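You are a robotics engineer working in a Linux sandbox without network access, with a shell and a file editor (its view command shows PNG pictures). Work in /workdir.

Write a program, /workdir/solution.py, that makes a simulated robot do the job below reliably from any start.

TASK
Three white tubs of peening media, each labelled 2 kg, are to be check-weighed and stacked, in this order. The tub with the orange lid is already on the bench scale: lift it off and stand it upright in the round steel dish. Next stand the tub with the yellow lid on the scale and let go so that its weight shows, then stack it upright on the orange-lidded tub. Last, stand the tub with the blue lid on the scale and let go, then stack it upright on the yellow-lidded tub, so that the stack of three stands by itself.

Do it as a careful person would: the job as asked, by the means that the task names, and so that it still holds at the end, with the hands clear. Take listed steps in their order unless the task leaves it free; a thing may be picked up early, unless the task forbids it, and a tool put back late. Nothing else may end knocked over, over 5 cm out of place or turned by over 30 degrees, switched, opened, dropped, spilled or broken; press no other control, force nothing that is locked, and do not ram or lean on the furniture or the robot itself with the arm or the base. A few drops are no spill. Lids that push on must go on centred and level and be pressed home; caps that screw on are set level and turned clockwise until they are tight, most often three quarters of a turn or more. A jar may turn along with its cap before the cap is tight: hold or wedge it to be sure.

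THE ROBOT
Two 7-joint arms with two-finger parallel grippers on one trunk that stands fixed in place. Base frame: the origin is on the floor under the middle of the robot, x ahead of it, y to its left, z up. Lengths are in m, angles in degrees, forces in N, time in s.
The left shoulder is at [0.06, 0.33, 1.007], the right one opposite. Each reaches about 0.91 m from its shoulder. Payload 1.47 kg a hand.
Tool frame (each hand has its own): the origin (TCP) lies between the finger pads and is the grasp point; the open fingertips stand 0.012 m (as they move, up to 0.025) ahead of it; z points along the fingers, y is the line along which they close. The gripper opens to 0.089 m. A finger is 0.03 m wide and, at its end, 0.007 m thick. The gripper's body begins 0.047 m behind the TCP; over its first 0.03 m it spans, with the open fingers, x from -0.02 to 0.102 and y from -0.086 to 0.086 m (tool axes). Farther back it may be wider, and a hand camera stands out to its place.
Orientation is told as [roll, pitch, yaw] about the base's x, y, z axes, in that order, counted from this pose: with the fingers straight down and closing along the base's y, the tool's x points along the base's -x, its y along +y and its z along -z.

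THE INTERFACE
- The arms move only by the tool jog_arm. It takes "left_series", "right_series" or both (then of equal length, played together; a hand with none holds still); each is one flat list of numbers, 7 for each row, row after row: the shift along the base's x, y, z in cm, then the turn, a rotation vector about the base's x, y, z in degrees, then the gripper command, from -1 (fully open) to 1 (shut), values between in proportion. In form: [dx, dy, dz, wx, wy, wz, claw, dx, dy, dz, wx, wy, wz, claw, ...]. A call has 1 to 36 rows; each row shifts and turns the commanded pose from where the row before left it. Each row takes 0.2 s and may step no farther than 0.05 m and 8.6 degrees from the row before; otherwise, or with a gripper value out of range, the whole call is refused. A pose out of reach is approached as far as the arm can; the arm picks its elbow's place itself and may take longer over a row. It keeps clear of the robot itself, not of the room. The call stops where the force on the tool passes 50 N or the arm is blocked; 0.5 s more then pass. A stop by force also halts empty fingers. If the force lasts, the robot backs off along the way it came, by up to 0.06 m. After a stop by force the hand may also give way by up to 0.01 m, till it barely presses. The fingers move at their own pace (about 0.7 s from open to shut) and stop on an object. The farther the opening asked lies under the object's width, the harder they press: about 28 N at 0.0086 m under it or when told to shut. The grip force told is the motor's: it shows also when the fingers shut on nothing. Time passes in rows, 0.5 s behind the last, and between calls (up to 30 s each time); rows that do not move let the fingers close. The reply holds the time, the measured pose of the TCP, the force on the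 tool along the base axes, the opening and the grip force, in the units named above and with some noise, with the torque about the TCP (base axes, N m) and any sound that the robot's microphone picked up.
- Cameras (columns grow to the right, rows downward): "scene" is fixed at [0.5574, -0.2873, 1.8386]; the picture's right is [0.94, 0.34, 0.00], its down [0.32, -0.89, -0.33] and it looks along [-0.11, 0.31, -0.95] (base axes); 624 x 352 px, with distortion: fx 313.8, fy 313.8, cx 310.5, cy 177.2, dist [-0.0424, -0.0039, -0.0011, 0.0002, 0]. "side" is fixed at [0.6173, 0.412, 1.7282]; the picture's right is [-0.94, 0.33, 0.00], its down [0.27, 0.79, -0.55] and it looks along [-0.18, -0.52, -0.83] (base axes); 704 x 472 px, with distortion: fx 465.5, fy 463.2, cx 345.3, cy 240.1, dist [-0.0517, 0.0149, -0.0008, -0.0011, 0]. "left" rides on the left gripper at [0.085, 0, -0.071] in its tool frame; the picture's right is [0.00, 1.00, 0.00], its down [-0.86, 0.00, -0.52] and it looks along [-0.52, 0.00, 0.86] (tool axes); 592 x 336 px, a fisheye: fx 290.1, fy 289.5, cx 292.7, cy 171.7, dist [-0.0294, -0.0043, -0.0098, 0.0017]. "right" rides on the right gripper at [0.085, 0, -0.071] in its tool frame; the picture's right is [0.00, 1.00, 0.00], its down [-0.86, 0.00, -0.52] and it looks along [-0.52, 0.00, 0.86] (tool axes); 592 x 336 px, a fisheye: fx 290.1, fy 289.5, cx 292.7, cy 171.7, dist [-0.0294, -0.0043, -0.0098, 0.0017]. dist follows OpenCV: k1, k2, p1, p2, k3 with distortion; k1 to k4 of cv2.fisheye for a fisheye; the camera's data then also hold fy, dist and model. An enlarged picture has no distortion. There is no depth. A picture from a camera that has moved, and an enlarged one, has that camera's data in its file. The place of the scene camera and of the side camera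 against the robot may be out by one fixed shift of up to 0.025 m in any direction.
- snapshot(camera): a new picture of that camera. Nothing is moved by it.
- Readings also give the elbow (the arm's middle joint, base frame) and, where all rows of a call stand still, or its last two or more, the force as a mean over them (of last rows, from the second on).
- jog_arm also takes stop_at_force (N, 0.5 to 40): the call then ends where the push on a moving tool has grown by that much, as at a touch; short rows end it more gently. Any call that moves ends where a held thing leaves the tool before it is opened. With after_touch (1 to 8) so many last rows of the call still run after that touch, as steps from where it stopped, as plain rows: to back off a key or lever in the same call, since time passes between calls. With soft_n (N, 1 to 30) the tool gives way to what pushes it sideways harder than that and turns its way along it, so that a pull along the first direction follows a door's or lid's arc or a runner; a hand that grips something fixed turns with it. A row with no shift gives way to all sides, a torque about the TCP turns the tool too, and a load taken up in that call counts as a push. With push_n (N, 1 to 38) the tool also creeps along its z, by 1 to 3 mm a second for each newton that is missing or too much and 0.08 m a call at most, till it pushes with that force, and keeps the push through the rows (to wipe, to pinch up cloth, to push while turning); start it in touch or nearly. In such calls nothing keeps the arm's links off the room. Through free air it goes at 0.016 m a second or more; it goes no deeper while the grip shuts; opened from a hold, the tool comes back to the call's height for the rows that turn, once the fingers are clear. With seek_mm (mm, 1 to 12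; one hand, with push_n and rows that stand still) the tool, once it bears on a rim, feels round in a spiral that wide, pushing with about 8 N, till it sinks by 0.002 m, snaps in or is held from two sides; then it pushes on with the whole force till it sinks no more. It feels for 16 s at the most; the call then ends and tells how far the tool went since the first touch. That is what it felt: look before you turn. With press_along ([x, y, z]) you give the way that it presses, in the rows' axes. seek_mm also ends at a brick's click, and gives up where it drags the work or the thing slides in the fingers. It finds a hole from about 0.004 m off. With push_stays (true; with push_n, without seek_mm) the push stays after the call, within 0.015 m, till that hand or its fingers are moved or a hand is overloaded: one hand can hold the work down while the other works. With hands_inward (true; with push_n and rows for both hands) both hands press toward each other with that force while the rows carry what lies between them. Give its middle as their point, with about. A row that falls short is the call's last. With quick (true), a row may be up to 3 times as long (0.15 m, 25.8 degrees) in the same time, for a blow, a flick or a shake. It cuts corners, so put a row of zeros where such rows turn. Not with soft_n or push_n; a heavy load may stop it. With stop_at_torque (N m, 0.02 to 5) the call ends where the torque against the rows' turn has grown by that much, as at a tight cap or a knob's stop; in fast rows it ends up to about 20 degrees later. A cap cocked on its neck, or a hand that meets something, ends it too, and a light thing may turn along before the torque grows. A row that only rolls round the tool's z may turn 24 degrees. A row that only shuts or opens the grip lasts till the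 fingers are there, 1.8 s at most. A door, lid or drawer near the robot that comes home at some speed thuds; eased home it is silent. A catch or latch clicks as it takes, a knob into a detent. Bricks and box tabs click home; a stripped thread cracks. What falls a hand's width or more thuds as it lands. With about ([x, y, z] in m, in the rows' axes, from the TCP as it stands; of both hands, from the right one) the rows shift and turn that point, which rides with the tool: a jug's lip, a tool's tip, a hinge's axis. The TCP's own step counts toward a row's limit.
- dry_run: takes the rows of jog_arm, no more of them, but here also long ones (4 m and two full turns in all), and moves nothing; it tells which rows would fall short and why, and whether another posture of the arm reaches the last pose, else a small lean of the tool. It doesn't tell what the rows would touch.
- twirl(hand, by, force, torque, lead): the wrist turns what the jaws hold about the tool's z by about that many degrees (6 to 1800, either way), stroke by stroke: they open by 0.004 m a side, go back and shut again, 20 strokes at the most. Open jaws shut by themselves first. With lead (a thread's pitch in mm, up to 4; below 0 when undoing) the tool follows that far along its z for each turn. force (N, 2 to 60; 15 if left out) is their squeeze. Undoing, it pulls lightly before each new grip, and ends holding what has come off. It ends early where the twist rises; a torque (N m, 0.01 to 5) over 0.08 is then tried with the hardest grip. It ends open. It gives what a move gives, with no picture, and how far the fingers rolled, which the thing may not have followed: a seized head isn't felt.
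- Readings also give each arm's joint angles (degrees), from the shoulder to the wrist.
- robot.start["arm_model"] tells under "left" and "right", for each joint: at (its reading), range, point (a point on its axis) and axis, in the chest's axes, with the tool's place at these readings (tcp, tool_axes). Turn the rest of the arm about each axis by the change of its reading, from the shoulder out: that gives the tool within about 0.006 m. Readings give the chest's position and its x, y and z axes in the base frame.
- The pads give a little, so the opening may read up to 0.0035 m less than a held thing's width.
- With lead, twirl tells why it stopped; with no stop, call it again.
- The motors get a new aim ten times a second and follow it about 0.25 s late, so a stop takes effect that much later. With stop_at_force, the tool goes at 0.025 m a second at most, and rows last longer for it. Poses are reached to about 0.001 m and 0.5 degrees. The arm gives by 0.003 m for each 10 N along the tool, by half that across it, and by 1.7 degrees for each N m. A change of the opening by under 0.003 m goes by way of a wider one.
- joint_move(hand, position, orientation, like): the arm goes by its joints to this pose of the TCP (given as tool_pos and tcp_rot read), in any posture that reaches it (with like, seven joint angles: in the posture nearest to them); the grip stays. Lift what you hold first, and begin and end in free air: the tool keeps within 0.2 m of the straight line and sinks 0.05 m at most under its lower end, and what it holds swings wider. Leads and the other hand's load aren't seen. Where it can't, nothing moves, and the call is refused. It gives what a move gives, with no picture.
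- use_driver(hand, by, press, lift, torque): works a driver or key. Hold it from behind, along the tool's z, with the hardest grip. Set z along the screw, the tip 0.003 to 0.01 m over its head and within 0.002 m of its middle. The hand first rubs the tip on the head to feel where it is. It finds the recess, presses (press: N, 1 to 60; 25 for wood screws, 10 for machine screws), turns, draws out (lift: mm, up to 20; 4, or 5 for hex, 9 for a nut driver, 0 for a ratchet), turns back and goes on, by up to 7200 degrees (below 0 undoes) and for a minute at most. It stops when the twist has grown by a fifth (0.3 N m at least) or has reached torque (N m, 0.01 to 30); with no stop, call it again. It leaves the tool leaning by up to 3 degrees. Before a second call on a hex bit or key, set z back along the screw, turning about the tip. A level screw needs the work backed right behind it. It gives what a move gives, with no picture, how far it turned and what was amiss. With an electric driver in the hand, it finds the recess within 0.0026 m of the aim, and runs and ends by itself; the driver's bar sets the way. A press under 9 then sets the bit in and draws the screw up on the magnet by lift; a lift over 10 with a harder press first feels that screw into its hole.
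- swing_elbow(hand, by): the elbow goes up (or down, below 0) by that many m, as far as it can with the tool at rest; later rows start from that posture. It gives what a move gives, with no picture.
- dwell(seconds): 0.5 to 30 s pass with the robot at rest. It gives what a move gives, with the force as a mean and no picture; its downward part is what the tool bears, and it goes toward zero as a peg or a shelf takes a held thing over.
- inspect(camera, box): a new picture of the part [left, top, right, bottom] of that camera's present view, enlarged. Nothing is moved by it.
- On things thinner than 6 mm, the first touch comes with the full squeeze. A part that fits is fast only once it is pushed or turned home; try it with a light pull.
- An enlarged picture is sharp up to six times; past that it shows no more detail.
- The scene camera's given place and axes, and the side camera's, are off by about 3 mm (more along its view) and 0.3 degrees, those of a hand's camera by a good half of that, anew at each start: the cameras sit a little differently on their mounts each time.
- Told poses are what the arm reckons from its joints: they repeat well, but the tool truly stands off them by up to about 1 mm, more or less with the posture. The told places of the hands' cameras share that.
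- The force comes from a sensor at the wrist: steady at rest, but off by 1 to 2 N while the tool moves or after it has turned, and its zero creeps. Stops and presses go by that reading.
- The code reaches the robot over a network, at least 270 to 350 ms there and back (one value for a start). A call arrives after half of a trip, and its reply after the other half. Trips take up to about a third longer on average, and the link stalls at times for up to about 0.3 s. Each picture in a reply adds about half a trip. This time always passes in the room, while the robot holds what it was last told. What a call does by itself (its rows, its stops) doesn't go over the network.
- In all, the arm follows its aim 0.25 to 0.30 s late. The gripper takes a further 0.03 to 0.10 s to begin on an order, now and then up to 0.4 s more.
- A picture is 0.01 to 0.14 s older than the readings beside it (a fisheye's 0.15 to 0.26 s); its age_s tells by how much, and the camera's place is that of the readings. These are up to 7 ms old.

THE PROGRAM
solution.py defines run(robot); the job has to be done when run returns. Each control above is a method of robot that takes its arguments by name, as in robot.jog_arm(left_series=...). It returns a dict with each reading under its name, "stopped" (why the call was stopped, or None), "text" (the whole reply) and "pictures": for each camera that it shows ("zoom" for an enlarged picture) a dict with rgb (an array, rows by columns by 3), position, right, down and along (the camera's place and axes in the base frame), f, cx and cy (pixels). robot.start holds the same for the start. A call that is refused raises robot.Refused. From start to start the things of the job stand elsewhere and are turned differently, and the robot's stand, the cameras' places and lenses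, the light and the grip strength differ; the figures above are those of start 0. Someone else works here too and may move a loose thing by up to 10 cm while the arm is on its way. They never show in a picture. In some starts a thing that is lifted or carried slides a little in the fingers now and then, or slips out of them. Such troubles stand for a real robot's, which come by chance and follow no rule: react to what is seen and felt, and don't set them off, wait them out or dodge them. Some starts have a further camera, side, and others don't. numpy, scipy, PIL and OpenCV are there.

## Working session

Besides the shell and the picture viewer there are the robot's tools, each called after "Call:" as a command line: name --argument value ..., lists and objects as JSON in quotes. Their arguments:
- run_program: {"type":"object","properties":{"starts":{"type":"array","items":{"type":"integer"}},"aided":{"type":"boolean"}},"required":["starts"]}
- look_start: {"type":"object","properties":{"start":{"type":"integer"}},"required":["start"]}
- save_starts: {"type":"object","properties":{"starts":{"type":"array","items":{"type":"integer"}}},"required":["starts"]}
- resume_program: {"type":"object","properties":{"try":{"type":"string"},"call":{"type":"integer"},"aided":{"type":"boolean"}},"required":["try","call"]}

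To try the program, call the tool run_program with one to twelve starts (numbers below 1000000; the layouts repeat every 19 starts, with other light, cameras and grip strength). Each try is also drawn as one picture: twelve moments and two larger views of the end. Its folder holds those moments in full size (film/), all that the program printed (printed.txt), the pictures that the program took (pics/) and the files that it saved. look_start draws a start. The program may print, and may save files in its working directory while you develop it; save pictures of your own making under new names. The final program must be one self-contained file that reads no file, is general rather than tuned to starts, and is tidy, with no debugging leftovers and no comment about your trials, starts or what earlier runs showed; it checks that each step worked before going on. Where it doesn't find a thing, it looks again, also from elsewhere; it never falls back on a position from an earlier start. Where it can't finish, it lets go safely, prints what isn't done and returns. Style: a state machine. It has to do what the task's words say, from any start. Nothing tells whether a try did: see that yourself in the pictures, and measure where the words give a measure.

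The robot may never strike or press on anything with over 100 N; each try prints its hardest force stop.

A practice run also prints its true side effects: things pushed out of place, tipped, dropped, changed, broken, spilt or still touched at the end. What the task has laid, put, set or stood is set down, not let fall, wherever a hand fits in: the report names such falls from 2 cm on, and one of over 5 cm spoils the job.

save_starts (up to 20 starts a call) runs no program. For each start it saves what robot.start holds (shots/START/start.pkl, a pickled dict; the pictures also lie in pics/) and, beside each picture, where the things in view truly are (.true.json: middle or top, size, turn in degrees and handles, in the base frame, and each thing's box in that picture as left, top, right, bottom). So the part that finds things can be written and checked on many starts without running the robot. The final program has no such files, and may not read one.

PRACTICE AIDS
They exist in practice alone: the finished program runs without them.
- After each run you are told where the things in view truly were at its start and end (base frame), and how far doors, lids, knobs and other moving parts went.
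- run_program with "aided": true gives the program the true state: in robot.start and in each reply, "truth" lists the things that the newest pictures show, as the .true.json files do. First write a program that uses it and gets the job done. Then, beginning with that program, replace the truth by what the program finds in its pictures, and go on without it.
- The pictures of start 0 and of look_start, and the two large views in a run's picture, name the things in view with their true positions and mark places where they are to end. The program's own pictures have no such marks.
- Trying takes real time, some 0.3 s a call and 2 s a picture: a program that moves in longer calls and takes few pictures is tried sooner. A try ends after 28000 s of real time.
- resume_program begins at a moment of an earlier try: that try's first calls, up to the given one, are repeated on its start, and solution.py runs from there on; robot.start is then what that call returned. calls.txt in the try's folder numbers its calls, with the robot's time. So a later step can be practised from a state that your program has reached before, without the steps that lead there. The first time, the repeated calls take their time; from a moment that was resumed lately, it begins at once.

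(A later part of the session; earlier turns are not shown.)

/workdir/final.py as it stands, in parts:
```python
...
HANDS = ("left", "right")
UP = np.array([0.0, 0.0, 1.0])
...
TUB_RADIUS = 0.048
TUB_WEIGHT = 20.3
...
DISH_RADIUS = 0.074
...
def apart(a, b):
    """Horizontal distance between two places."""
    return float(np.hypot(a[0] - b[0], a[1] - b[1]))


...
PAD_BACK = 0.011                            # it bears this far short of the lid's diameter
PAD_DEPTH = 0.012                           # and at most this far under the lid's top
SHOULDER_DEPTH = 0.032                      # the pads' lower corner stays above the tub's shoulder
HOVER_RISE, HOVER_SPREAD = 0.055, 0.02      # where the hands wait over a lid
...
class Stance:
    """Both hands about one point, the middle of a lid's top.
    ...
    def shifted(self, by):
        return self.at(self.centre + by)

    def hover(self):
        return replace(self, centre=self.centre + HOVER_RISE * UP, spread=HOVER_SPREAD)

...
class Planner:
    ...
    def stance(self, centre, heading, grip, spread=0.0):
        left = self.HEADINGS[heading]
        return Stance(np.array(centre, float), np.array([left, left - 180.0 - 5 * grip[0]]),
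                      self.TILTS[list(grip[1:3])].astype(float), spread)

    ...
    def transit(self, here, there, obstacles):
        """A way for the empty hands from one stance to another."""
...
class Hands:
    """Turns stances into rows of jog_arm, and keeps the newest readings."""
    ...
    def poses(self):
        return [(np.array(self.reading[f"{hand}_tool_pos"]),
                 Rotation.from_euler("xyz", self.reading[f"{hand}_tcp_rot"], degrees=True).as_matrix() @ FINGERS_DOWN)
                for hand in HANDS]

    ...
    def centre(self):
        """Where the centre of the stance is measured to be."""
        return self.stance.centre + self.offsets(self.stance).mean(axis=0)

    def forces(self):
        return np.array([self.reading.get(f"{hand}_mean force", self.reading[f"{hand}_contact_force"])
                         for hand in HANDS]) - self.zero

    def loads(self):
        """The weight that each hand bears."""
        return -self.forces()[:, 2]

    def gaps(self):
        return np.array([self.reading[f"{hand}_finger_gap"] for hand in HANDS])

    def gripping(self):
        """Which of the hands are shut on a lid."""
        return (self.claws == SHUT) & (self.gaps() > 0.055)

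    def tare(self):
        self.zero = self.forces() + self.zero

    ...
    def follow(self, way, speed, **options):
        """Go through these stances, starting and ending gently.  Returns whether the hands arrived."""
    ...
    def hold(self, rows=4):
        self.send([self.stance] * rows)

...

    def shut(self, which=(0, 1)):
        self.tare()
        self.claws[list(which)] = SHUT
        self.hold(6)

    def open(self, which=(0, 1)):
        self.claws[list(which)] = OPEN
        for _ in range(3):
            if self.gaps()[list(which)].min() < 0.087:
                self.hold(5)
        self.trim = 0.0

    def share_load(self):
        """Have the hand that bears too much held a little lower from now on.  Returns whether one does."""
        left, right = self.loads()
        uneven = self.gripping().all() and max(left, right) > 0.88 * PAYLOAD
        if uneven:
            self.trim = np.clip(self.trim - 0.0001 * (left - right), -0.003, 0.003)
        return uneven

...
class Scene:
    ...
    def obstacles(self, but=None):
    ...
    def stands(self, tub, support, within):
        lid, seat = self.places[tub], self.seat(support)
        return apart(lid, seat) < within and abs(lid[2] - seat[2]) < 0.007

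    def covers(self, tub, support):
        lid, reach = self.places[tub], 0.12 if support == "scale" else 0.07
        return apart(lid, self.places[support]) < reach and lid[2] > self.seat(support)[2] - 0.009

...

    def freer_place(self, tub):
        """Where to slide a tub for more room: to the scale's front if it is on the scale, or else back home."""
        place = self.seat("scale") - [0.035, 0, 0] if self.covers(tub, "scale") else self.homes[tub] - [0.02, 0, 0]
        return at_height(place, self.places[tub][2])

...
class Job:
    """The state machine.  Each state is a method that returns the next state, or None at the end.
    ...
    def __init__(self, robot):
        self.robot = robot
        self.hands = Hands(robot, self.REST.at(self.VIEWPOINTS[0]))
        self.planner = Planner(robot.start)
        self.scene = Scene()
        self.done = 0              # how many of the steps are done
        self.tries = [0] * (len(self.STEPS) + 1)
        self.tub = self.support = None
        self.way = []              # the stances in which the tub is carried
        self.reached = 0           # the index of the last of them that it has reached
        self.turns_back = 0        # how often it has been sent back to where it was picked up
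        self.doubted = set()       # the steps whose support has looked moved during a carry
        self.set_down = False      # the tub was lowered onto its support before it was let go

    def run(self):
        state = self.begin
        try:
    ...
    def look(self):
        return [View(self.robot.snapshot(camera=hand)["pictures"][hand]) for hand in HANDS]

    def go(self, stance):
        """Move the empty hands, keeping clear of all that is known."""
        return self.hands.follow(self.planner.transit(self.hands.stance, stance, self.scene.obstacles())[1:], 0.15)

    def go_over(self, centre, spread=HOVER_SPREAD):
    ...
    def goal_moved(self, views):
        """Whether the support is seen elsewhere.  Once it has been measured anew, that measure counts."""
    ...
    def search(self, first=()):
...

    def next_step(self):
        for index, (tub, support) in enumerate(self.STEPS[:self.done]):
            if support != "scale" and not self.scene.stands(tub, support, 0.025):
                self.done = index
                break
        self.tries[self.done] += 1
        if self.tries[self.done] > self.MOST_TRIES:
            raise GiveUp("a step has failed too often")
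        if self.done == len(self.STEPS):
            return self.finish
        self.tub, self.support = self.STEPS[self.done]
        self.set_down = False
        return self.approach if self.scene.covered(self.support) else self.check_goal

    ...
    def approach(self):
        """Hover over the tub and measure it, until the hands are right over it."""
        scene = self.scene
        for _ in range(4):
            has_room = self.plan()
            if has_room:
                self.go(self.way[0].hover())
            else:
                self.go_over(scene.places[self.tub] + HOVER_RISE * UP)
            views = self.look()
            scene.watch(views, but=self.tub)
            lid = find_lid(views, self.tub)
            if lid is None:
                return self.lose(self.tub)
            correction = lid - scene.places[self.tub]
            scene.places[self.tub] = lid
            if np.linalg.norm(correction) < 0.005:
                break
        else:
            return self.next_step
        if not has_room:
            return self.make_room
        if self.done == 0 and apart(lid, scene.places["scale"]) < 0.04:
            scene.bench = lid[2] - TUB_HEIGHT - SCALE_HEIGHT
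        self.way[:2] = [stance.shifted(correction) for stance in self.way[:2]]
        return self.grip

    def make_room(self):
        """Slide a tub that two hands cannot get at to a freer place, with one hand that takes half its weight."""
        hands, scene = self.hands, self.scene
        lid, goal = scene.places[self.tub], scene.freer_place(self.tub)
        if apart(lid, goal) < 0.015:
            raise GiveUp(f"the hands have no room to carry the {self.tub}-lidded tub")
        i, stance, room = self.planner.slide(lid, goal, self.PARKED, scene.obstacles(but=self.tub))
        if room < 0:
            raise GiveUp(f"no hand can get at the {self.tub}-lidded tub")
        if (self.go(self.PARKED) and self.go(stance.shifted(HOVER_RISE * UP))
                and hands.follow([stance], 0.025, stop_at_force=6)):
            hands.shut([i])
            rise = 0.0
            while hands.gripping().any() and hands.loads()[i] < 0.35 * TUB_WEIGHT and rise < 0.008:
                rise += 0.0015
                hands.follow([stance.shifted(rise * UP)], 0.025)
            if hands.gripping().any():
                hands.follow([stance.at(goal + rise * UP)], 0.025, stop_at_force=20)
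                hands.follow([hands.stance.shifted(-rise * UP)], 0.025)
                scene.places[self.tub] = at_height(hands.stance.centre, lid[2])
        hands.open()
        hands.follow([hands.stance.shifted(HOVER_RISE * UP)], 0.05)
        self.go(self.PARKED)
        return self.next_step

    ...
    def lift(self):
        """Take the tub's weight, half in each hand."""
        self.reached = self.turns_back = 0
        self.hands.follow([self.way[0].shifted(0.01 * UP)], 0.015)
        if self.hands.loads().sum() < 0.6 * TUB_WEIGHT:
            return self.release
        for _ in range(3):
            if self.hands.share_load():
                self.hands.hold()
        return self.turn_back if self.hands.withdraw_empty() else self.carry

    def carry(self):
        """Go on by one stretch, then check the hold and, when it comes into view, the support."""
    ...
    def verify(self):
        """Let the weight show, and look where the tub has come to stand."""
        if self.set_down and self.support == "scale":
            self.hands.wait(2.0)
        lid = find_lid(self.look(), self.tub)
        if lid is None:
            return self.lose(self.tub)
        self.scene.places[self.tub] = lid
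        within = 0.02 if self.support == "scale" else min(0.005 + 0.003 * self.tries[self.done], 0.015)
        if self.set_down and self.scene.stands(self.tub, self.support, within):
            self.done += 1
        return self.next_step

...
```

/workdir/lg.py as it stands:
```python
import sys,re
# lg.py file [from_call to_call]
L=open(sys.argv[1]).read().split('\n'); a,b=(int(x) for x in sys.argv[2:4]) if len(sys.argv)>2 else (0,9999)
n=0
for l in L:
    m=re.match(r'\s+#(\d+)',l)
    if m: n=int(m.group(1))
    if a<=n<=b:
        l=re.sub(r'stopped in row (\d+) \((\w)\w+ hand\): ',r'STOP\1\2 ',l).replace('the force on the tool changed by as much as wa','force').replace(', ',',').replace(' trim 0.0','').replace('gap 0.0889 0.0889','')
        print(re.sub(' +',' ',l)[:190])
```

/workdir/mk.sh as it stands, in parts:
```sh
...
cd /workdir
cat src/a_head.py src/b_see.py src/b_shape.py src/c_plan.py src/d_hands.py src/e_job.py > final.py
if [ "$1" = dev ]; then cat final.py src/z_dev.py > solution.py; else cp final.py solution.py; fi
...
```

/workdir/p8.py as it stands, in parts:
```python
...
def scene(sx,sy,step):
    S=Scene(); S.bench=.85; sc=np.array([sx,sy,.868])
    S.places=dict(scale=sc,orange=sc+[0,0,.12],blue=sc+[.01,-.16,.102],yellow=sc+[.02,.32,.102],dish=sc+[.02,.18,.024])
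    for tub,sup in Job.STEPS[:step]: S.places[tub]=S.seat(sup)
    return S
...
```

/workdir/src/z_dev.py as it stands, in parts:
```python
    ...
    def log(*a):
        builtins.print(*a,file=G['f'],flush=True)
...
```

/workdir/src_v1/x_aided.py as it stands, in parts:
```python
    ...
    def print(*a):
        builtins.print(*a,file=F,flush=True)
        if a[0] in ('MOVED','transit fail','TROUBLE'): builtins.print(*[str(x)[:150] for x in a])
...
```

View /workdir/runs/018_start2/film.png

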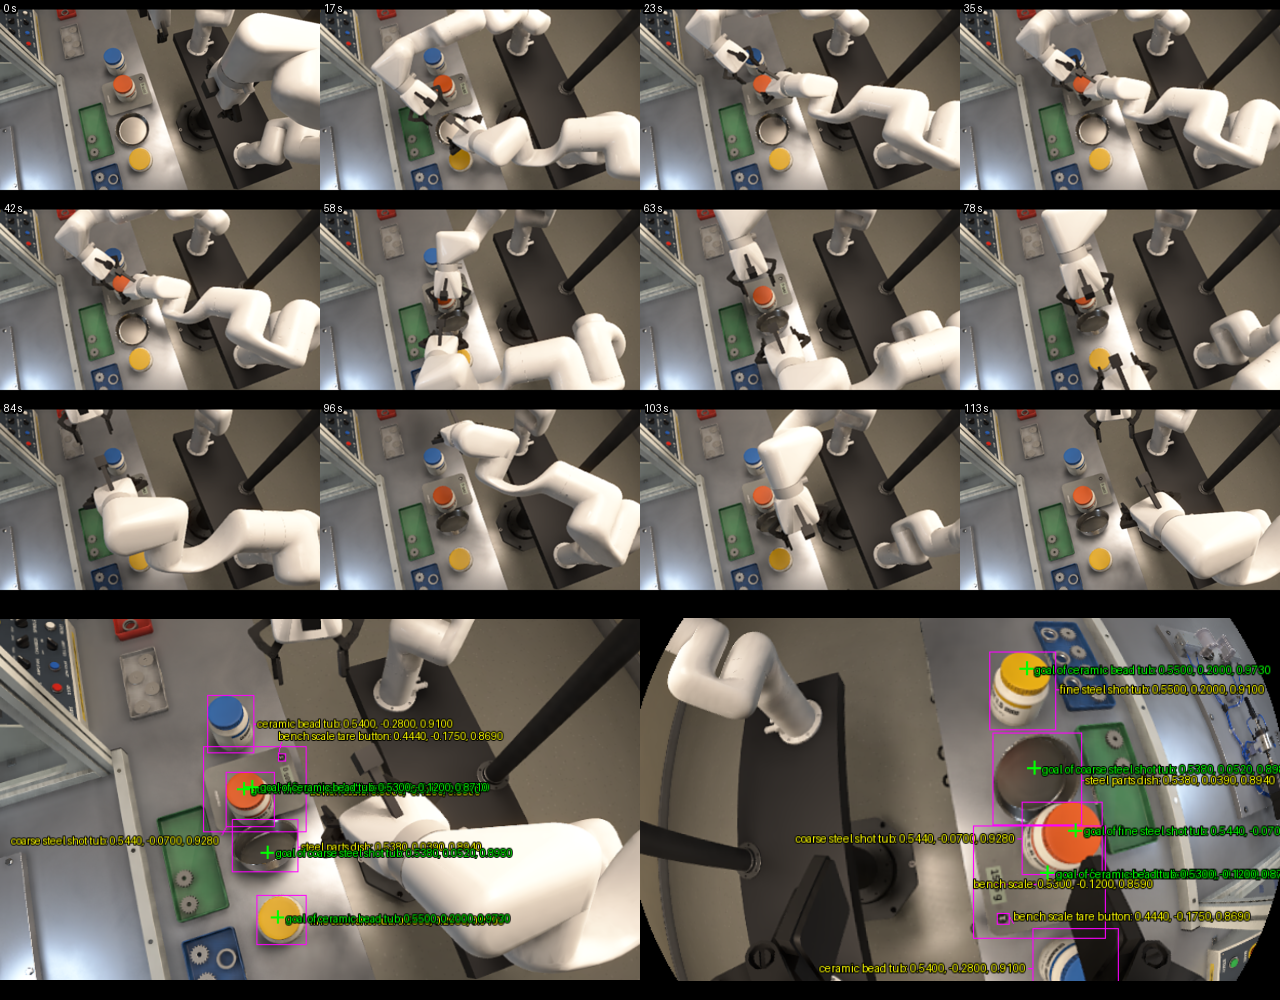

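```bash
cd /workdir && cat > jl.py <<'E'
import json,sys,glob,numpy as np
np.set_printoptions(precision=0,suppress=True,linewidth=170)
for d in sys.argv[1:]:
  for f in sorted(glob.glob(d+'/joints.json')):
    J=json.load(open(f)); 
    for h in (2,3):
        q=np.array([j[h] for j in J]); print(f[5:-12],'LR'[h-2],'min',q.min(0),'max',q.max(0))
E
python3 jl.py 'runs/018_start*'; python3 - <<'E'
import json,numpy as np
np.set_printoptions(precision=0,suppress=True,linewidth=170)
J=json.load(open('/workdir/runs/018_start9/joints.json')); last=None
for j in J:
    if j[1] in('begin','search','check_goal','approach','finish') : print(j[0],j[1][:6],np.array(j[2]),np.array(j[3]),np.array(j[4])*1e3)
E
```

```text
018_start17 L min [ -89.  -19.  -28.   52.  -30.   -8. -143.] max [ 39.  50. 130. 129.  73. 121.  24.]
018_start17 R min [  15.  -74. -100.   57.  -35.    4. -107.] max [159.  43.   0. 156.  74. 102.  53.]
018_start18 L min [ -66.  -20.  -28.   59.  -38.   -8. -136.] max [ 36.  42.  65. 128.  74. 116.  30.]
018_start18 R min [  26.  -60. -119.   60.   -6.   15. -111.] max [167.  40. -14. 150.  74.  99. -32.]
018_start2 L min [  -2.  -31.  -31.   76.   11.    9. -110.] max [ 28.  18.  24. 134.  50. 112. -17.]
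018_start2 R min [  21.  -34.  -53.   50.   27.   34. -139.] max [ 62.  45.  -7. 122.  66. 120. -52.]
018_start9 L min [  -3.  -38. -113.   49.   16.    3. -135.] max [144.  49.  13. 132. 116. 118. -32.]
018_start9 R min [  10.  -22.  -86.   45.   28.   30. -131.] max [ 88.  56. -28. 135.  87. 122. -41.]
1 begin [ 47. -22. -28. 111.  31.  68. -68.] [ 46. -22. -28. 111.  31.  68. -68.] [ 461.  111. 1210.]
2 search [ 49. -16. -31. 106.  34.  72. -73.] [ 50.  -6. -39.  95.  42.  85. -85.] [ 472.   93. 1209.]
5 search [ 54.   1. -23.  91.  40.  64. -65.] [  36.    3.  -52.   85.   46.  107. -102.] [ 492.  -68. 1209.]
8 search [ 43. -14. -48.  98.  35.  90. -89.] [ 59.  12. -38.  79.  51.  79. -77.] [ 492.  252. 1209.]
11 check_ [  27.   40.  -44.   68.   63.   98. -113.] [ 62.  22. -35. 100.  72.  33. -80.] [ 661.  163. 1021.]
14 approa [ 37.  48. -40.  54.  68.  93. -99.] [ 54.   2. -40. 121.  67.  34. -91.] [ 650.  -24. 1021.]
17 approa [ 37.  46. -40.  55.  67.  94. -99.] [ 53.   2. -41. 118.  64.  40. -92.] [ 646.  -18. 1034.]
44 check_ [ 64.  19. -44. 104.  81.  48. -97.] [  38.   25.  -42.   86.   52.   81. -102.] [ 613.  -35. 1033.]
47 approa [   4.   49.  -42.   57.   75.  118. -122.] [ 64.  47. -42.  60.  52.  53. -41.] [ 662.  303. 1020.]
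50 approa [   7.   48.  -44.   59.   71.  115. -123.] [ 66.  44. -39.  69.  56.  44. -48.] [ 660.  302. 1015.]
78 check_ [ 28.  32. -48.  63.  68. 103. -98.] [ 55.  36. -55.  64.  72.  80. -75.] [ 651.  163. 1151.]
81 approa [  37.   46.  -39.   56.   71.   93. -101.] [ 77.  13. -73. 112.  64.  57. -93.] [ 644.  -32. 1034.]
95 check_ [ 26.  31. -44.  63.  66. 102. -97.] [ 49.  39. -53.  58.  74.  86. -78.] [ 650.  162. 1150.]
98 approa [ 63.  28. -43.  90.  68.  54. -82.] [  32.   38.  -54.   76.   69.  104. -119.] [ 613.  -85. 1032.]
124 check_ [ 47.  11. -14. 108.  32.  25. -41.] [  24.   48.  -49.   58.   78.  114. -117.] [ 596.  -43. 1035.]
127 approa [ 52.  32. -13.  82.  29.  31. -32.] [  11.   51.  -50.   56.   76.  120. -124.] [ 610. -184. 1022.]
130 approa [ 52.  32. -13.  82.  29.  30. -32.] [  10.   51.  -50.   56.   76.  120. -124.] [ 611. -186. 1016.]
155 check_ [ 144.  -38. -113.   53.   16.   85.  -66.] [ 46.  28. -40.  56.  66.  75. -64.] [ 646.  163. 1269.]
158 approa [ 43.  10.  -3. 114.  73.   5. -75.] [  18.   56.  -49.   46.   86.  122. -116.] [ 592.  -48. 1033.]
178 check_ [  1.  27. -10.  49.  61.  99. -80.] [ 56.  36. -67.  56.  85.  84. -67.] [ 646.  162. 1270.]
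181 approa [ 25.  -8.  12. 132.  89.   7. -92.] [  44.   43.  -59.   76.   81.  113. -123.] [ 521.   32. 1028.]
184 approa [ 26.  -8.  12. 132.  87.   7. -90.] [  44.   43.  -59.   76.   81.  114. -122.] [ 523.   28. 1032.]
211 finish [ -3.  -4.  -8.  81.  46. 103. -84.] [ 67.  22. -74.  63.  70. 106. -78.] [ 490.  224. 1288.]
```

```bash
cd /workdir && python3 - <<'E'
import json,numpy as np
np.set_printoptions(precision=0,suppress=True,linewidth=170)
for s in (17,18):
  J=json.load(open(f'/workdir/runs/018_start{s}/joints.json')); print(s)
  for j in J:
    if j[1] in('search','check_goal','approach','finish','carry') and j[0]<125: print(j[0],j[1][:5],*(np.array(j[2]).round().astype(int)),'|',*np.array(j[3]).round().astype(int),'|',*(np.array(j[5])*100).round().astype(int))
E
```

```text
17
2 searc 26 -14 -12 105 41 76 -77 | 23 -5 -14 94 44 87 -87 | 49 -9 121
5 check 16 21 -18 87 46 85 -111 | 32 12 -1 108 61 33 -84 | 58 6 103
8 appro 25 38 -10 62 46 88 -103 | 23 -9 -5 132 66 30 -89 | 55 -11 103
11 appro 24 37 -10 62 46 89 -102 | 22 -8 -6 129 63 36 -91 | 55 -12 103
20 carry 23 34 -12 69 45 89 -108 | 26 1 -1 122 66 28 -87 | 57 -4 102
23 carry 17 21 -17 89 45 82 -110 | 32 17 -2 101 60 38 -86 | 59 8 102
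36 check 35 6 -6 115 73 35 -96 | 15 20 -10 86 38 84 -107 | 59 -13 104
39 appro 5 22 -28 94 59 96 -123 | 42 38 -6 64 34 57 -61 | 59 19 103
42 appro 1 32 -26 79 58 106 -127 | 44 38 -7 67 34 52 -56 | 59 20 102
51 carry 6 22 -27 97 54 100 -132 | 49 33 -7 77 34 45 -56 | 55 22 101
56 check 31 24 -14 85 53 72 -99 | 31 -9 -17 128 52 37 -82 | 55 -13 103
59 appro 3 44 -22 54 44 121 -138 | 82 24 -35 102 -15 16 38 | 51 20 101
70 carry 14 16 -25 94 34 107 -143 | 96 17 -41 109 -28 20 53 | 44 21 102
71 carry 26 5 -14 114 47 76 -116 | 83 -17 -45 145 -25 4 8 | 44 2 100
72 carry 39 13 -14 106 53 67 -108 | 71 -39 -52 156 -35 12 -2 | 44 -11 100
75 carry 34 27 -14 87 56 68 -101 | 106 -42 -84 132 -27 21 -27 | 56 -11 99
89 check 10 29 -20 62 57 108 -105 | 151 -38 -96 85 -21 53 -28 | 58 6 115
92 appro 25 40 -14 62 58 92 -106 | 103 -43 -78 124 -23 37 -33 | 56 -13 103
101 carry 30 30 -16 68 58 86 -95 | 113 -44 -77 106 -19 55 -40 | 57 -11 111
102 carry 25 27 -17 72 57 90 -100 | 125 -41 -84 101 -18 52 -36 | 58 -5 111
105 carry 13 27 -19 71 55 101 -108 | 155 -41 -100 86 -23 50 -27 | 59 8 111
117 check 8 2 32 124 19 9 -24 | 151 -68 -91 57 -26 102 -86 | 61 -13 103
120 appro 23 24 25 99 -3 14 -10 | 132 -69 -88 64 -26 102 -88 | 61 -28 103
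123 appro 23 24 25 100 -3 13 -10 | 130 -70 -88 67 -26 101 -88 | 61 -28 101
18
2 searc 29 -14 -15 105 40 75 -77 | 38 -5 -27 95 42 86 -86 | 49 -9 121
5 check 18 24 -21 84 47 86 -111 | 44 14 -15 106 65 36 -86 | 59 6 102
8 appro 26 40 -12 59 47 90 -103 | 41 -9 -23 131 62 28 -87 | 56 -12 103
11 appro 26 38 -12 60 47 90 -102 | 40 -8 -24 129 59 35 -88 | 56 -12 103
20 carry 25 34 -14 68 46 89 -108 | 44 1 -19 122 66 29 -87 | 57 -4 102
23 carry 20 26 -20 82 47 88 -114 | 45 16 -14 104 65 35 -84 | 59 8 102
36 check 36 7 -6 114 74 34 -96 | 26 22 -26 84 43 87 -111 | 60 -14 104
39 appro 5 23 -28 93 60 96 -122 | 48 40 -18 62 43 61 -64 | 60 19 103
42 appro -1 41 -23 62 53 113 -127 | 65 32 -27 85 44 33 -43 | 58 20 102
51 carry 10 10 -27 109 42 97 -136 | 83 20 -31 107 35 20 -32 | 45 22 99
52 carry 24 7 -14 114 52 79 -120 | 77 -12 -36 139 21 15 -39 | 45 2 100
53 carry 36 14 -12 105 58 69 -112 | 62 -30 -38 150 12 23 -47 | 45 -12 99
56 carry 28 36 -11 74 58 81 -107 | 95 -11 -76 128 32 29 -67 | 56 -12 99
69 check 8 30 -18 59 57 108 -103 | 74 24 -62 81 58 70 -69 | 59 5 115
72 appro 23 41 -10 60 55 91 -104 | 86 -15 -69 124 27 38 -69 | 56 -13 103
82 carry 29 31 -12 74 57 80 -100 | 109 -12 -93 112 30 50 -77 | 58 -12 105
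87 check 14 14 -19 84 54 89 -98 | 166 -37 -117 68 -1 68 -54 | 60 5 115
90 appro 33 20 -11 94 60 60 -97 | 122 -28 -105 103 14 61 -83 | 59 -15 104
101 carry 33 20 -11 83 54 66 -85 | 125 -26 -104 92 14 70 -76 | 59 -14 111
102 carry 28 16 -12 88 55 71 -91 | 138 -28 -108 89 11 65 -70 | 59 -7 111
105 carry 16 14 -18 89 54 84 -100 | 167 -38 -119 72 -1 62 -55 | 60 7 111
116 check -4 4 42 124 -2 9 -1 | 148 -54 -110 66 -4 92 -93 | 61 -13 103
119 appro 21 25 28 97 -31 18 23 | 135 -54 -113 64 -4 99 -101 | 62 -28 103
122 appro 22 26 26 98 -33 16 25 | 135 -54 -113 66 -4 98 -101 | 62 -28 102
```

```bash
cd /workdir && python3 lg.py runs/018_start9/log.txt 166 186 | cut -c1-170; grep -l "swing_elbow\|joint_move" *.py runs/*/solution.py | head
```

```text
 #166 t=360.7 tcp[626,-89,986] F[[1.9,1.0,-7.0],[-1.8,-1.5,-13.6]] gap 0.0772 0.0766 true [630,-85,996] tilt 1 
 #167 t=363.2 tcp[626,-88,986] F[[0.6,1.0,-7.7],[-0.8,-1.7,-12.7]] gap 0.0772 0.0766 trim 0.7 true [630,-85,997] tilt 1 
 #168 t=364.9 tcp[626,-88,986] F[[-1.2,2.2,-7.4],[0.8,-2.8,-13.0]] gap 0.0772 0.0766 trim 1.2 true [630,-85,997] tilt 1 
 #169 t=366.6 tcp[626,-88,986] F[[-0.0,1.5,-9.1],[-0.2,-2.0,-11.4]] gap 0.0772 0.0766 trim 1.7 true [630,-85,996] tilt 1 
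carry blue yellow done 4
 #170 t=371.5 tcp[626,-86,1113] F[[-1.0,7.8,-15.1],[-0.1,-8.9,-4.9]] gap 0.0772 0.066 trim 1.7 true [631,-79,1118] tilt 1 
carry blue yellow done 4
 #171 t=374.0 tcp[625,-86,1159] F[[3.4,-2.1,-1.6],[-1.6,-1.0,-0.2]] gap 0.0667 0.0 trim 0.7 true [621,-78,1112] tilt 18 STOP9r the held thing left the tool; the commanded
 #172 t=376.7 tcp[625,-85,1162] F[[-0.1,-0.1,0.3],[-1.2,-0.8,0.0]] gap 0.0 0.0888 trim 0.7 true [558,-10,988] tilt 0 ['heard: thud']
 #173 t=379.4 tcp[624,-95,1189] F[[0.3,-0.0,0.2],[-1.4,-0.9,-0.1]] gap 0.0 0.0888 true [558,-10,988] tilt 0 
release blue yellow done 4
 #174 t=381.9 tcp[624,-95,1189] F[[0.2,-0.1,0.2],[-1.5,-0.8,-0.1]] gap 0.0888 0.0888 
 #175 t=385.3 tcp[620,-96,1242] F[[-0.2,0.1,0.1],[-1.0,-0.9,-0.2]] gap 0.0888 0.0888 
 sees blue [631,-85,1172] err [73,-75,184]
verify blue yellow done 4
 sees blue [558,-6,982] err [0,4,-6]
next_step blue yellow done 4
check_goal blue yellow done 4
 #178 t=391.4 tcp[642,110,1270] F[[-0.3,-0.2,0.2],[-1.1,-0.7,0.4]] gap 0.0888 0.0888 
 sees orange [650,109,985] err [1,0,1]
 sees yellow [651,110,1105] err [1,0,1]
 sees dish [650,110,884] err [0,0,-8]
approach blue yellow done 4
 #181 t=400.9 tcp[551,-11,1027] F[[0.1,-0.2,-0.3],[-0.3,-0.2,-0.1]] gap 0.0888 0.0888 
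 #184 t=405.4 tcp[552,-15,1032] F[[-0.1,-0.5,0.0],[-0.2,-0.2,0.0]] gap 0.0888 0.0888 
 sees blue [559,-9,988] err [1,1,0]
grip blue yellow done 4 [135. -65.] [55. 55.] 10
lib.py
runs/003_start0/solution.py
runs/004_start2/solution.py
runs/005_start2/solution.py
runs/006_start2/solution.py
runs/007_start2/solution.py
runs/008_start2/solution.py
runs/009_start2/solution.py
runs/010_start12/solution.py
runs/010_start7/solution.py
```

```bash
cd /workdir && cat > sl.py <<'E'
import re,sys,glob,numpy as np
for d in sys.argv[1:]:
  for f in sorted(glob.glob(d+'/log.txt')):
    prev=None; st=''; 
    for l in open(f):
        if not l.startswith(' '): st=l.split()[0]
        if st=='grip' and l.startswith('grip'): g=re.sub(r'[ .]+',' ',l[l.index('['):].strip()); prev=None; n=l.split()[1][0]+l.split()[2][0]
        m=re.search(r'#(\d+) t=(\S+) tcp(\[.*?\]) F(\[\[.*?\]\]) gap (\S+) (\S+) .*true (\[.*?\]) tilt (\d+)',l)
        if m and st in('lift','carry','lower'):
            tcp=np.array(eval(m[3])); F=np.array(eval(m[4])); gap=np.array([float(m[5]),float(m[6])])*1e3; T=np.array(eval(m[7]))
            if prev is not None and gap.min()>55 and -F[:,2].sum()>17:
                dz=(T-tcp)-prev[0]; dg=gap-prev[1]
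                if dg.min()<-0.9 or dz[2]<-2: print(f[5:-8].replace('start',''),n,'#'+m[1],g,'path',int(np.linalg.norm(tcp-prev[3])),'rel',*dz,'gap',*prev[1].round().astype(int),'>',*gap.round().astype(int),'Fz',*(-F[:,2]).round().astype(int),'lat',int(np.hypot(*F[0,:2])),'tilt',m[8])
            prev=(T-tcp,gap,F,tcp)
E
python3 sl.py 'runs/018_start*' 'runs/015_start*' 'runs/014_start*' | cut -c1-140
```

```text
018_17 od #23 [ 65 -120 ] [40 50 ] 7 path 121 rel 1 2 -2 gap 76 76 > 76 74 Fz 14 8 lat 4 tilt 0
018_17 yo #101 [ 65 -115 ] [50 40 ] 8 path 126 rel 1 0 -1 gap 76 77 > 76 76 Fz 12 9 lat 4 tilt 1
018_17 bs #138 [125 -65 ] [45 45 ] 6 path 144 rel 0 1 -1 gap 74 77 > 72 77 Fz 9 12 lat 5 tilt 0
018_18 ys #53 [ 70 -120 ] [50 40 ] 12 path 133 rel -1 -3 -3 gap 77 76 > 74 76 Fz 9 11 lat 7 tilt 0
018_18 by #162 [140 -60 ] [50 50 ] 10 path 137 rel 1 -7 -1 gap 78 75 > 75 75 Fz 6 15 lat 5 tilt 2
018_9 od #31 [ 75 -120 ] [40 50 ] 7 path 121 rel 0 -2 -3 gap 77 78 > 72 77 Fz 8 12 lat 4 tilt 1
018_9 ys #61 [ 80 -120 ] [50 40 ] 12 path 134 rel 0 -1 -1 gap 76 78 > 75 78 Fz 9 12 lat 2 tilt 1
018_9 ys #64 [ 80 -120 ] [50 40 ] 12 path 114 rel 1 -1 -1 gap 75 78 > 72 77 Fz 6 14 lat 7 tilt 1
018_9 yo #107 [105 -80 ] [45 45 ] 9 path 129 rel 1 4 -2 gap 77 77 > 77 72 Fz 12 8 lat 5 tilt 1
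018_9 by #170 [135 -65 ] [55 55 ] 10 path 127 rel 1 4 -5 gap 77 77 > 77 66 Fz 15 5 lat 7 tilt 1
018_9 by #195 [135 -65 ] [55 55 ] 10 path 128 rel -1 1 -3 gap 77 77 > 77 74 Fz 12 8 lat 4 tilt 0
015_13 ys #55 [ 60 -125 ] [55 35 ] 12 path 139 rel -1 -1 -3 gap 76 76 > 76 75 Fz 10 11 lat 3 tilt 1
015_13 ys #56 [ 60 -125 ] [55 35 ] 12 path 200 rel 0 -1 2 gap 76 75 > 76 74 Fz 9 12 lat 5 tilt 3
015_13 bs #127 [135 -50 ] [45 45 ] 6 path 145 rel -2 4 -5 gap 77 75 > 77 75 Fz 12 9 lat 1 tilt 2
015_16 yo #81 [100 -85 ] [50 40 ] 8 path 138 rel -2 -2 0 gap 76 75 > 74 75 Fz 7 13 lat 9 tilt 1
015_16 yo #85 [100 -85 ] [50 40 ] 8 path 132 rel -1 -2 -1 gap 74 75 > 72 75 Fz 8 12 lat 7 tilt 1
015_16 by #148 [135 -65 ] [55 55 ] 10 path 137 rel 2 -4 2 gap 77 73 > 77 71 Fz 10 10 lat 10 tilt 3
015_17 by #247 [125 -65 ] [50 50 ] 11 path 57 rel 0 -1 -1 gap 75 76 > 72 76 Fz 7 14 lat 9 tilt 2
015_18 od #43 [ 75 -110 ] [35 55 ] 7 path 35 rel -1 3 -2 gap 78 74 > 78 70 Fz 15 6 lat 5 tilt 1
015_18 ys #94 [ 70 -125 ] [55 35 ] 12 path 202 rel 0 2 -1 gap 74 75 > 73 73 Fz 12 8 lat 12 tilt 3
015_18 ys #95 [ 70 -125 ] [55 35 ] 12 path 132 rel 0 -4 -4 gap 73 73 > 72 73 Fz 6 14 lat 15 tilt 1
015_21 od #17 [125 -50 ] [40 50 ] 7 path 70 rel 0 -3 0 gap 76 78 > 72 78 Fz 6 14 lat 4 tilt 3
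015_21 od #20 [125 -50 ] [40 50 ] 7 path 120 rel 1 -3 -1 gap 72 78 > 67 77 Fz 5 15 lat 7 tilt 2
015_21 by #154 [140 -45 ] [50 50 ] 10 path 130 rel 1 -3 -2 gap 77 78 > 76 78 Fz 9 11 lat 6 tilt 0
015_9 ys #47 [ 80 -120 ] [55 35 ] 12 path 138 rel 1 -1 -1 gap 75 78 > 73 78 Fz 9 11 lat 2 tilt 1
015_9 yo #82 [ 85 -100 ] [50 40 ] 8 path 67 rel 0 -2 -1 gap 74 78 > 72 78 Fz 9 12 lat 4 tilt 0
014_1 ys #47 [ 95 -85 ] [55 35 ] 12 path 137 rel 0 5 2 gap 77 76 > 77 74 Fz 15 5 lat 4 tilt 3
014_1 ys #48 [ 95 -85 ] [55 35 ] 12 path 200 rel 0 -3 -4 gap 77 74 > 74 74 Fz 9 12 lat 5 tilt 2
014_1 by #155 [135 -60 ] [45 45 ] 10 path 136 rel 0 4 -2 gap 78 78 > 78 74 Fz 16 4 lat 2 tilt 1
014_2 ys #47 [ 60 -125 ] [55 35 ] 12 path 201 rel 0 -3 -4 gap 77 78 > 74 78 Fz 7 13 lat 5 tilt 0
```

```bash
cd /workdir && cat > t5.py <<'E'


def run(robot):
    def J(tag,r): print(tag,*np.round(r['left_joint angles']).astype(int),'|',*np.round(r['right_joint angles']).astype(int),'elb',r['left_elbow'][2],r['right_elbow'][2],'t',r['clock'],r['stopped'] or '',[l[:150] for l in r['text'].split('\n') if 'elbow' in l and '_elbow' not in l or 'reach' in l])
    h=Hands(robot,Job.REST); J('start',robot.start)
    def rest():
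        h.follow([Job.REST],.15); J('rest',h.reading)
        for hand in HANDS:
            p=h.poses(); h.reading=robot.swing_elbow(hand=hand,by=0.3); J('swing',h.reading); print('  moved',[round(np.linalg.norm(a[0]-b[0])*1e3,1) for a,b in zip(p,h.poses())])
    h.hold(); rest()
    S=lambda c,az,t: Stance(np.array(c,float),np.array(az,float),np.array(t,float)).hover()
    for s in (S([.58,-.085,1.1],[65,-115],[50,40]),S([.6,.11,1.104],[65,-115],[50,40]),S([.6,.25,1.1],[70,-120],[50,40])):
        print(h.follow([s],.15)); J('go',h.reading)
    rest()
    print(h.follow([s],.15)); J('go',h.reading)
E
cat final.py t5.py > solution.py
```

```text
(no output)
```

Call:
resume_program --try "runs/018_start18" --call 87 --aided true

```text
start 18: the program ran to its end; ended at 226 s after 11 calls; force stops 0; side effects: none; picture: runs/019_start18/film.png
truly, at the start (base frame, m): coarse steel shot tub middle [0.58, -0.07, 0.928], turned -90.0 degrees; steel parts dish middle [0.6, 0.11, 0.871], turned -90.0 degrees; fine steel shot tub middle [0.6, 0.25, 0.91], turned -90.0 degrees; bench scale middle [0.58, -0.07, 0.859], turned -90.0 degrees; ceramic bead tub middle [0.59, -0.23, 0.91], turned -90.0 degrees; bench scale tare button middle [0.494, -0.125, 0.869], slid to -0.0 (shut 0.0, open 0.002)
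truly, at the end (base frame, m): coarse steel shot tub middle [0.6, 0.108, 0.924], turned -80.0 degrees; steel parts dish middle [0.6, 0.11, 0.871], turned -90.0 degrees; fine steel shot tub middle [0.584, -0.099, 0.928], turned -87.0 degrees; bench scale middle [0.58, -0.07, 0.859], turned -90.0 degrees; ceramic bead tub middle [0.59, -0.23, 0.91], turned -90.0 degrees; bearing ring middle [0.738, 0.287, 0.86], turned -72.0 degrees; bearing ring middle [0.738, 0.359, 0.86], turned -81.0 degrees; raw parts tray middle [0.765, 0.35, 0.861], turned -90.0 degrees; bright gear middle [0.79, 0.32, 0.859], turned -44.0 degrees; bright gear middle [0.792, 0.262, 0.859], turned -21.0 degrees; bearing ring middle [0.737, 0.436, 0.86], turned -90.0 degrees; bright gear middle [0.791, 0.38, 0.859], turned -67.0 degrees; bright gear middle [0.788, 0.44, 0.859], turned -90.0 degrees; matt gear middle [0.79, 0.152, 0.859], turned -90.0 degrees; matt gear middle [0.788, 0.092, 0.859], turned -59.0 degrees; finished parts tray middle [0.763, 0.06, 0.861], turned -90.0 degrees
truly, parts that move: bench scale tare button slides from 0 (shut) to 2 (open) mm: -0 at the start, -0 to -0 on the way, -0 at the end
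start 14 14 -19 84 54 89 -98 | 166 -37 -117 68 -1 68 -54 elb 1.2799 1.2271 t 192.4  []
rest 22 -32 -7 113 37 79 -66 | 71 -43 -33 115 7 68 -42 elb 1.284 1.2522 t 197.8  []
swing 22 -32 -7 113 37 79 -66 | 71 -43 -33 115 7 68 -42 elb 1.284 1.2522 t 199.0  ['left hand out of reach, approached as far as the arm can: row 1']
  moved [np.float64(0.1), np.float64(0.0)]
swing 22 -32 -7 113 37 79 -66 | 14 -31 -2 112 40 81 -68 elb 1.284 1.2861 t 201.0  ['right hand out of reach, approached as far as the arm can: row 1']
  moved [np.float64(0.2), np.float64(0.3)]
True
go 18 49 -6 30 55 104 -88 | 11 -8 -1 108 38 60 -69 elb 1.1602 1.3039 t 205.8  []
True
go -2 53 -2 20 54 122 -95 | 22 10 11 91 26 48 -45 elb 1.14 1.2869 t 209.1  []
True
go -29 53 49 30 14 120 -94 | 37 28 10 67 8 47 -19 elb 1.157 1.2419 t 212.3  []
rest -55 -42 31 108 70 113 -86 | 23 -32 -7 113 37 78 -65 elb 1.254 1.2838 t 217.8  []
swing -22 -33 18 110 55 94 -78 | 23 -32 -7 113 37 78 -65 elb 1.2801 1.2838 t 219.5  ['left hand out of reach, approached as far as the arm can: row 1']
  moved [np.float64(0.5), np.float64(0.1)]
swing -22 -33 18 110 55 94 -78 | 23 -32 -7 113 37 78 -65 elb 1.2801 1.2838 t 220.7  ['right hand out of reach, approached as far as the arm can: row 1']
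  moved [np.float64(0.1), np.float64(0.1)]
True
go -22 53 27 22 30 124 -97 | 36 27 11 68 7 46 -19 elb 1.145 1.244 t 226.3  []
```

```bash
cd /workdir && cat > t6.py <<'E'


def run(robot):
    lid=np.array([.58,-.07,.988])
    h=Hands(robot,Stance(lid,np.array([90.,-90]),np.array([45.,45])).hover()); h.hold()
    for tl in ([55,55],[45,45],[55,35]):
        s=Stance(lid,np.array([100.,-80]),np.array(tl,float)); h.follow([s.hover()],.1)
        for extra in (0,.003,.006,.009,.012):
            ok=h.follow([s.shifted(-extra*UP)],.025,stop_at_force=6)
            f0=h.forces().round(1).tolist(); h.shut(); t=[x for x in h.reading['truth'] if 'coarse' in x['name']]
            print(tl,extra,ok,'gaps',h.gaps(),'F',h.forces().round(1).tolist(),'dz',round((h.centre()[2]-h.stance.centre[2])*1e3,1),t and t[0]['centre'][:2])
            h.open()
            if not ok: break
        h.follow([h.stance.hover()],.05)
E
cat final.py t6.py > solution.py
```

```text
(no output)
```

Call:
resume_program --try "runs/018_start18" --call 11 --aided true

```text
start 18: the program ran to its end; ended at 156 s after 52 calls; force stops 0; side effects: none; picture: runs/020_start18/film.png
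truly, at the start (base frame, m): coarse steel shot tub middle [0.58, -0.07, 0.928], turned -90.0 degrees; steel parts dish middle [0.6, 0.11, 0.871], turned -90.0 degrees; fine steel shot tub middle [0.6, 0.25, 0.91], turned -90.0 degrees; bench scale middle [0.58, -0.07, 0.859], turned -90.0 degrees; ceramic bead tub middle [0.59, -0.23, 0.91], turned -90.0 degrees; bench scale tare button middle [0.494, -0.125, 0.869], slid to -0.0 (shut 0.0, open 0.002)
truly, at the end (base frame, m): coarse steel shot tub middle [0.583, -0.074, 0.928], turned -90.0 degrees; steel parts dish middle [0.6, 0.11, 0.871], turned -90.0 degrees; fine steel shot tub middle [0.6, 0.25, 0.91], turned -90.0 degrees; bench scale middle [0.58, -0.07, 0.859], turned -90.0 degrees; ceramic bead tub middle [0.59, -0.23, 0.91], turned -90.0 degrees; bench scale tare button middle [0.494, -0.125, 0.869], slid to -0.0 (shut 0.0, open 0.002); finished parts tray middle [0.763, 0.06, 0.861], turned -90.0 degrees; matt gear middle [0.788, 0.092, 0.859], turned -59.0 degrees; matt gear middle [0.79, 0.152, 0.859], turned -90.0 degrees; test disc middle [0.803, -0.386, 0.856], turned -105.0 degrees; bearing ring middle [0.738, 0.287, 0.86], turned -72.0 degrees; bright gear middle [0.792, 0.262, 0.859], turned -21.0 degrees; test disc middle [0.767, -0.435, 0.856], turned -93.0 degrees; test disc tray middle [0.785, -0.46, 0.859], turned -90.0 degrees; bright gear middle [0.79, 0.32, 0.859], turned -44.0 degrees; bearing ring middle [0.738, 0.359, 0.86], turned -81.0 degrees
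truly, parts that move: bench scale tare button slides from 0 (shut) to 2 (open) mm: -0 at the start, -0 to -0 on the way, -0 at the end
[55, 55] 0 True gaps [0.0756 0.0768] F [[0.1, 0.0, -0.1], [-0.3, -0.2, 0.1]] dz 0.2 [0.58, -0.07]
[55, 55] 0.003 True gaps [0.0756 0.0768] F [[0.3, 0.2, -0.1], [0.1, -0.0, -0.0]] dz 0.1 [0.58, -0.07]
[55, 55] 0.006 True gaps [0.0756 0.0761] F [[-0.1, 1.4, -0.1], [-0.8, -1.8, 2.0]] dz 0.3 [0.58, -0.07]
[55, 55] 0.009 True gaps [0.0744 0.0749] F [[-2.8, 4.2, 2.9], [-0.6, -3.7, 2.8]] dz 1.7 [0.581, -0.07]
[55, 55] 0.012 True gaps [0.0744 0.0744] F [[-3.8, 5.5, 4.2], [0.9, -3.9, 3.3]] dz 3.1 [0.581, -0.07]
[45, 45] 0 True gaps [0.0763 0.0763] F [[0.3, -0.2, 1.5], [-0.5, -0.0, 1.7]] dz 1.3 [0.581, -0.07]
[45, 45] 0.003 True gaps [0.0763 0.0768] F [[-0.9, 0.1, 2.0], [2.6, 0.6, 0.0]] dz 0.3 [0.58, -0.07]
[45, 45] 0.006 True gaps [0.0756 0.0768] F [[-0.5, 0.2, 0.2], [1.9, -0.7, 0.1]] dz -0.4 [0.581, -0.071]
[45, 45] 0.009 True gaps [0.0737 0.0756] F [[-1.6, 2.0, 2.8], [0.8, -2.5, 2.5]] dz 1.5 [0.581, -0.071]
[45, 45] 0.012 True gaps [0.0713 0.0737] F [[-3.5, 6.0, 6.4], [2.6, -4.0, 4.5]] dz 4.1 [0.583, -0.072]
[55, 35] 0 True gaps [0.0751 0.0775] F [[2.1, 1.4, 1.7], [0.4, -2.5, 3.0]] dz 0.6 [0.581, -0.071]
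[55, 35] 0.003 True gaps [0.0756 0.0785] F [[-2.1, 0.7, 0.1], [0.7, -0.0, -0.1]] dz -0.4 [0.58, -0.072]
[55, 35] 0.006 True gaps [0.0756 0.078 ] F [[-0.4, 0.0, 1.3], [0.2, 0.0, 0.2]] dz 0.5 [0.58, -0.072]
[55, 35] 0.009 True gaps [0.0744 0.0761] F [[-1.8, 2.2, 2.5], [2.1, -1.0, -0.0]] dz 0.7 [0.581, -0.073]
[55, 35] 0.012 True gaps [0.0713 0.0751] F [[-3.5, 6.4, 4.8], [2.1, -3.2, 3.6]] dz 2.9 [0.582, -0.074]
```

```bash
cd /workdir && cat > ed.py <<'E'
def sub(f,a,b):
    f='/workdir/src/'+f; s=open(f).read(); assert s.count(a)==1,(f,a,s.count(a)); open(f,'w').write(s.replace(a,b))
E
python3 - <<'E'
from ed import sub
sub('c_plan.py','PAD_DEPTH = 0.012 ','PAD_DEPTH = 0.016 ')
sub('c_plan.py','SHOULDER_DEPTH = 0.032 ','SHOULDER_DEPTH = 0.036 ')
sub('d_hands.py','''    def tare(self):''','''    def slipping(self):
        """Whether a hand has slid far toward the lid's edge, where the lid is narrower."""
        return self.gaps().min() < 0.069

    def wound_up(self):
        """Whether a shoulder is twisting toward its limit, as it may once the hand has been near the body."""
        return any(abs(turn) > 100 or (lean < 10 and abs(twist) > 55)
                   for turn, lean, twist, *_ in (self.reading[f"{hand}_joint angles"] for hand in HANDS))

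    def tare(self):''')
sub('d_hands.py','''    def shut(self''','''    def raise_elbows(self):
        for hand in HANDS:
            self.reading = self.robot.swing_elbow(hand=hand, by=0.3)

    def shut(self''')
sub('d_hands.py','uneven = self.gripping().all() and max','uneven = not self.slipping() and self.gripping().all() and max')
sub('e_job.py','''        """Move the empty hands, keeping clear of all that is known."""
        return self.hands.follow(self.planner.transit(self.hands.stance, stance, self.scene.obstacles())[1:], 0.15)
''','''        """Move the empty hands, keeping clear of all that is known.  At rest, raised elbows unwind the shoulders."""
        def travel(end):
            return self.hands.follow(self.planner.transit(self.hands.stance, end, self.scene.obstacles())[1:], 0.15)

        arrived = travel(stance)
        if self.hands.wound_up() and travel(self.REST):
            self.hands.raise_elbows()
            arrived = travel(stance)
        return arrived
''')
sub('e_job.py','''        self.set_down = False
        return self.approach if''','''        self.set_down = False
        if self.support == "dish" and self.scene.beside_dish(self.tub):
            self.support = "scale"
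        return self.approach if''')
sub('e_job.py','''    def next_step(self):
''','''    def next_step(self):
        """Take up the first step that is not done.  A tub that has fallen against the dish is first stood clear."""
''')
sub('e_job.py','''    def freer_place(''','''    def beside_dish(self, tub):
        near = apart(self.places[tub], self.places["dish"]) < DISH_RADIUS + TUB_RADIUS + 0.02
        return near and not self.covers(tub, "dish")

    def freer_place(''')
sub('e_job.py','''        if self.set_down and self.scene.stands(self.tub, self.support, within):''',
'''        if self.set_down and self.scene.stands(*self.STEPS[self.done], within):''')
sub('e_job.py','''hands.loads()[i] < 0.35 * TUB_WEIGHT and rise < 0.008:
                rise += 0.0015''','''hands.loads()[i] < 0.3 * TUB_WEIGHT and rise < 0.008:
                rise += 0.001''')
sub('e_job.py','''        hands.share_load()
        if end == lookout and not self.turns_back and self.goal_moved(self.look()):
            return self.turn_back
''','''        hands.share_load()
        if not self.turns_back:
            if (hands.slipping() and end <= last / 2) or (end == lookout and self.goal_moved(self.look())):
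                return self.turn_back
''')
sub('e_job.py','''        if self.done == 0 and apart(lid, scene.places["scale"]) < 0.04:''','''        if self.done == 0 and apart(lid, scene.places["scale"]) < 0.04:''')
E
./mk.sh dev; python3 p13.py | cut -c1-110 | awk 'NR<=10 || NR>20'
cat > src/y_pin.py <<'E'


def _pin():
    def begin(s):
        S=s.scene; S.bench=.85; S.missing=[]
        S.places=dict(orange=np.array([.545,-.071,.989]),yellow=np.array([.55,.2,.982]),blue=np.array([.54,-.28,.982]),dish=np.array([.55,.058,.89]),scale=np.array([.532,-.122,.866])); S.homes=dict(S.places)
        s.hands.stance=Stance(np.array([.536,-.062,1.1]),np.array([130.,-50]),np.array([40.,50]),.02); s.hands.hold()
        return s.next_step
    Job.begin=begin
_pin()
E
cat final.py src/y_pin.py src/z_dev.py > solution.py
```

```text
1101 solution.py
0.53 orange dish 23 [  60. -120.] [  60. -120.] [40. 50.] 7 0.6
0.53 yellow scale 9 [  60. -120.] [110. -70.] [55. 35.] 12 2.3
0.53 yellow orange 24 [  65. -115.] [  65. -115.] [45. 45.] 8 1.0
0.53 blue scale 28 [135. -50.] [140. -45.] [50. 50.] 6 0.7
0.53 blue yellow 26 [140. -45.] [100. -85.] [50. 50.] 10 1.2
0.63 orange dish 24 [  75. -115.] [  75. -115.] [40. 50.] 7 0.6
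0.63 yellow scale 9 [  80. -120.] [110. -90.] [55. 35.] 12 2.2
0.63 yellow orange 23 [  75. -115.] [  85. -105.] [45. 45.] 8 0.9
0.63 blue scale 16 [125. -75.] [130. -70.] [40. 50.] 6 0.6
0.63 blue yellow 12 [135. -65.] [  95. -105.] [55. 55.] 10 1.2
0.63 blue (0.06, 0.07) room -36 slide left 150.0 15.0 -6 after 18 view [-0.09   0.     0.127] 0.2
0.63 blue (0.06, 0.0) room -10 slide right -90.0 45.0 52 after 18 view [-0.03   0.002  0.079] 0.2
0.63 blue (0, 0.05) room -23 slide left 170.0 45.0 10 after 18 view [-0.03   0.001  0.079] 0.1
0.63 blue (0, 0.025) room -11 slide left 120.0 15.0 26 after 18 view [-0.03   0.001  0.079] 0.1
0.63 blue (0.06, -0.03) room -4 slide right -90.0 30.0 34 after 18 view [0.    0.    0.055] 0.1
0.63 yellow (0.09, 0.1) room -58 slide left 110.0 45.0 45 after 11 view [-0.09  -0.031  0.127] 0.3
0.63 yellow (0.09, 0) room -15 slide left 100.0 45.0 36 after 11 view [-0.03  -0.008  0.079] 0.2
0.63 yellow (0.09, -0.05) room -10 slide left 90.0 45.0 9 after 11 view [0.    0.    0.055] 0.3
0.63 blue (0.09, -0.1) room -37 slide right -110.0 30.0 41 after 16 view [-0.06   0.02   0.103] 0.3
0.63 blue (0.09, -0.05) room -15 slide right -100.0 45.0 39 after 16 view [-0.03   0.008  0.079] 0.3
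```

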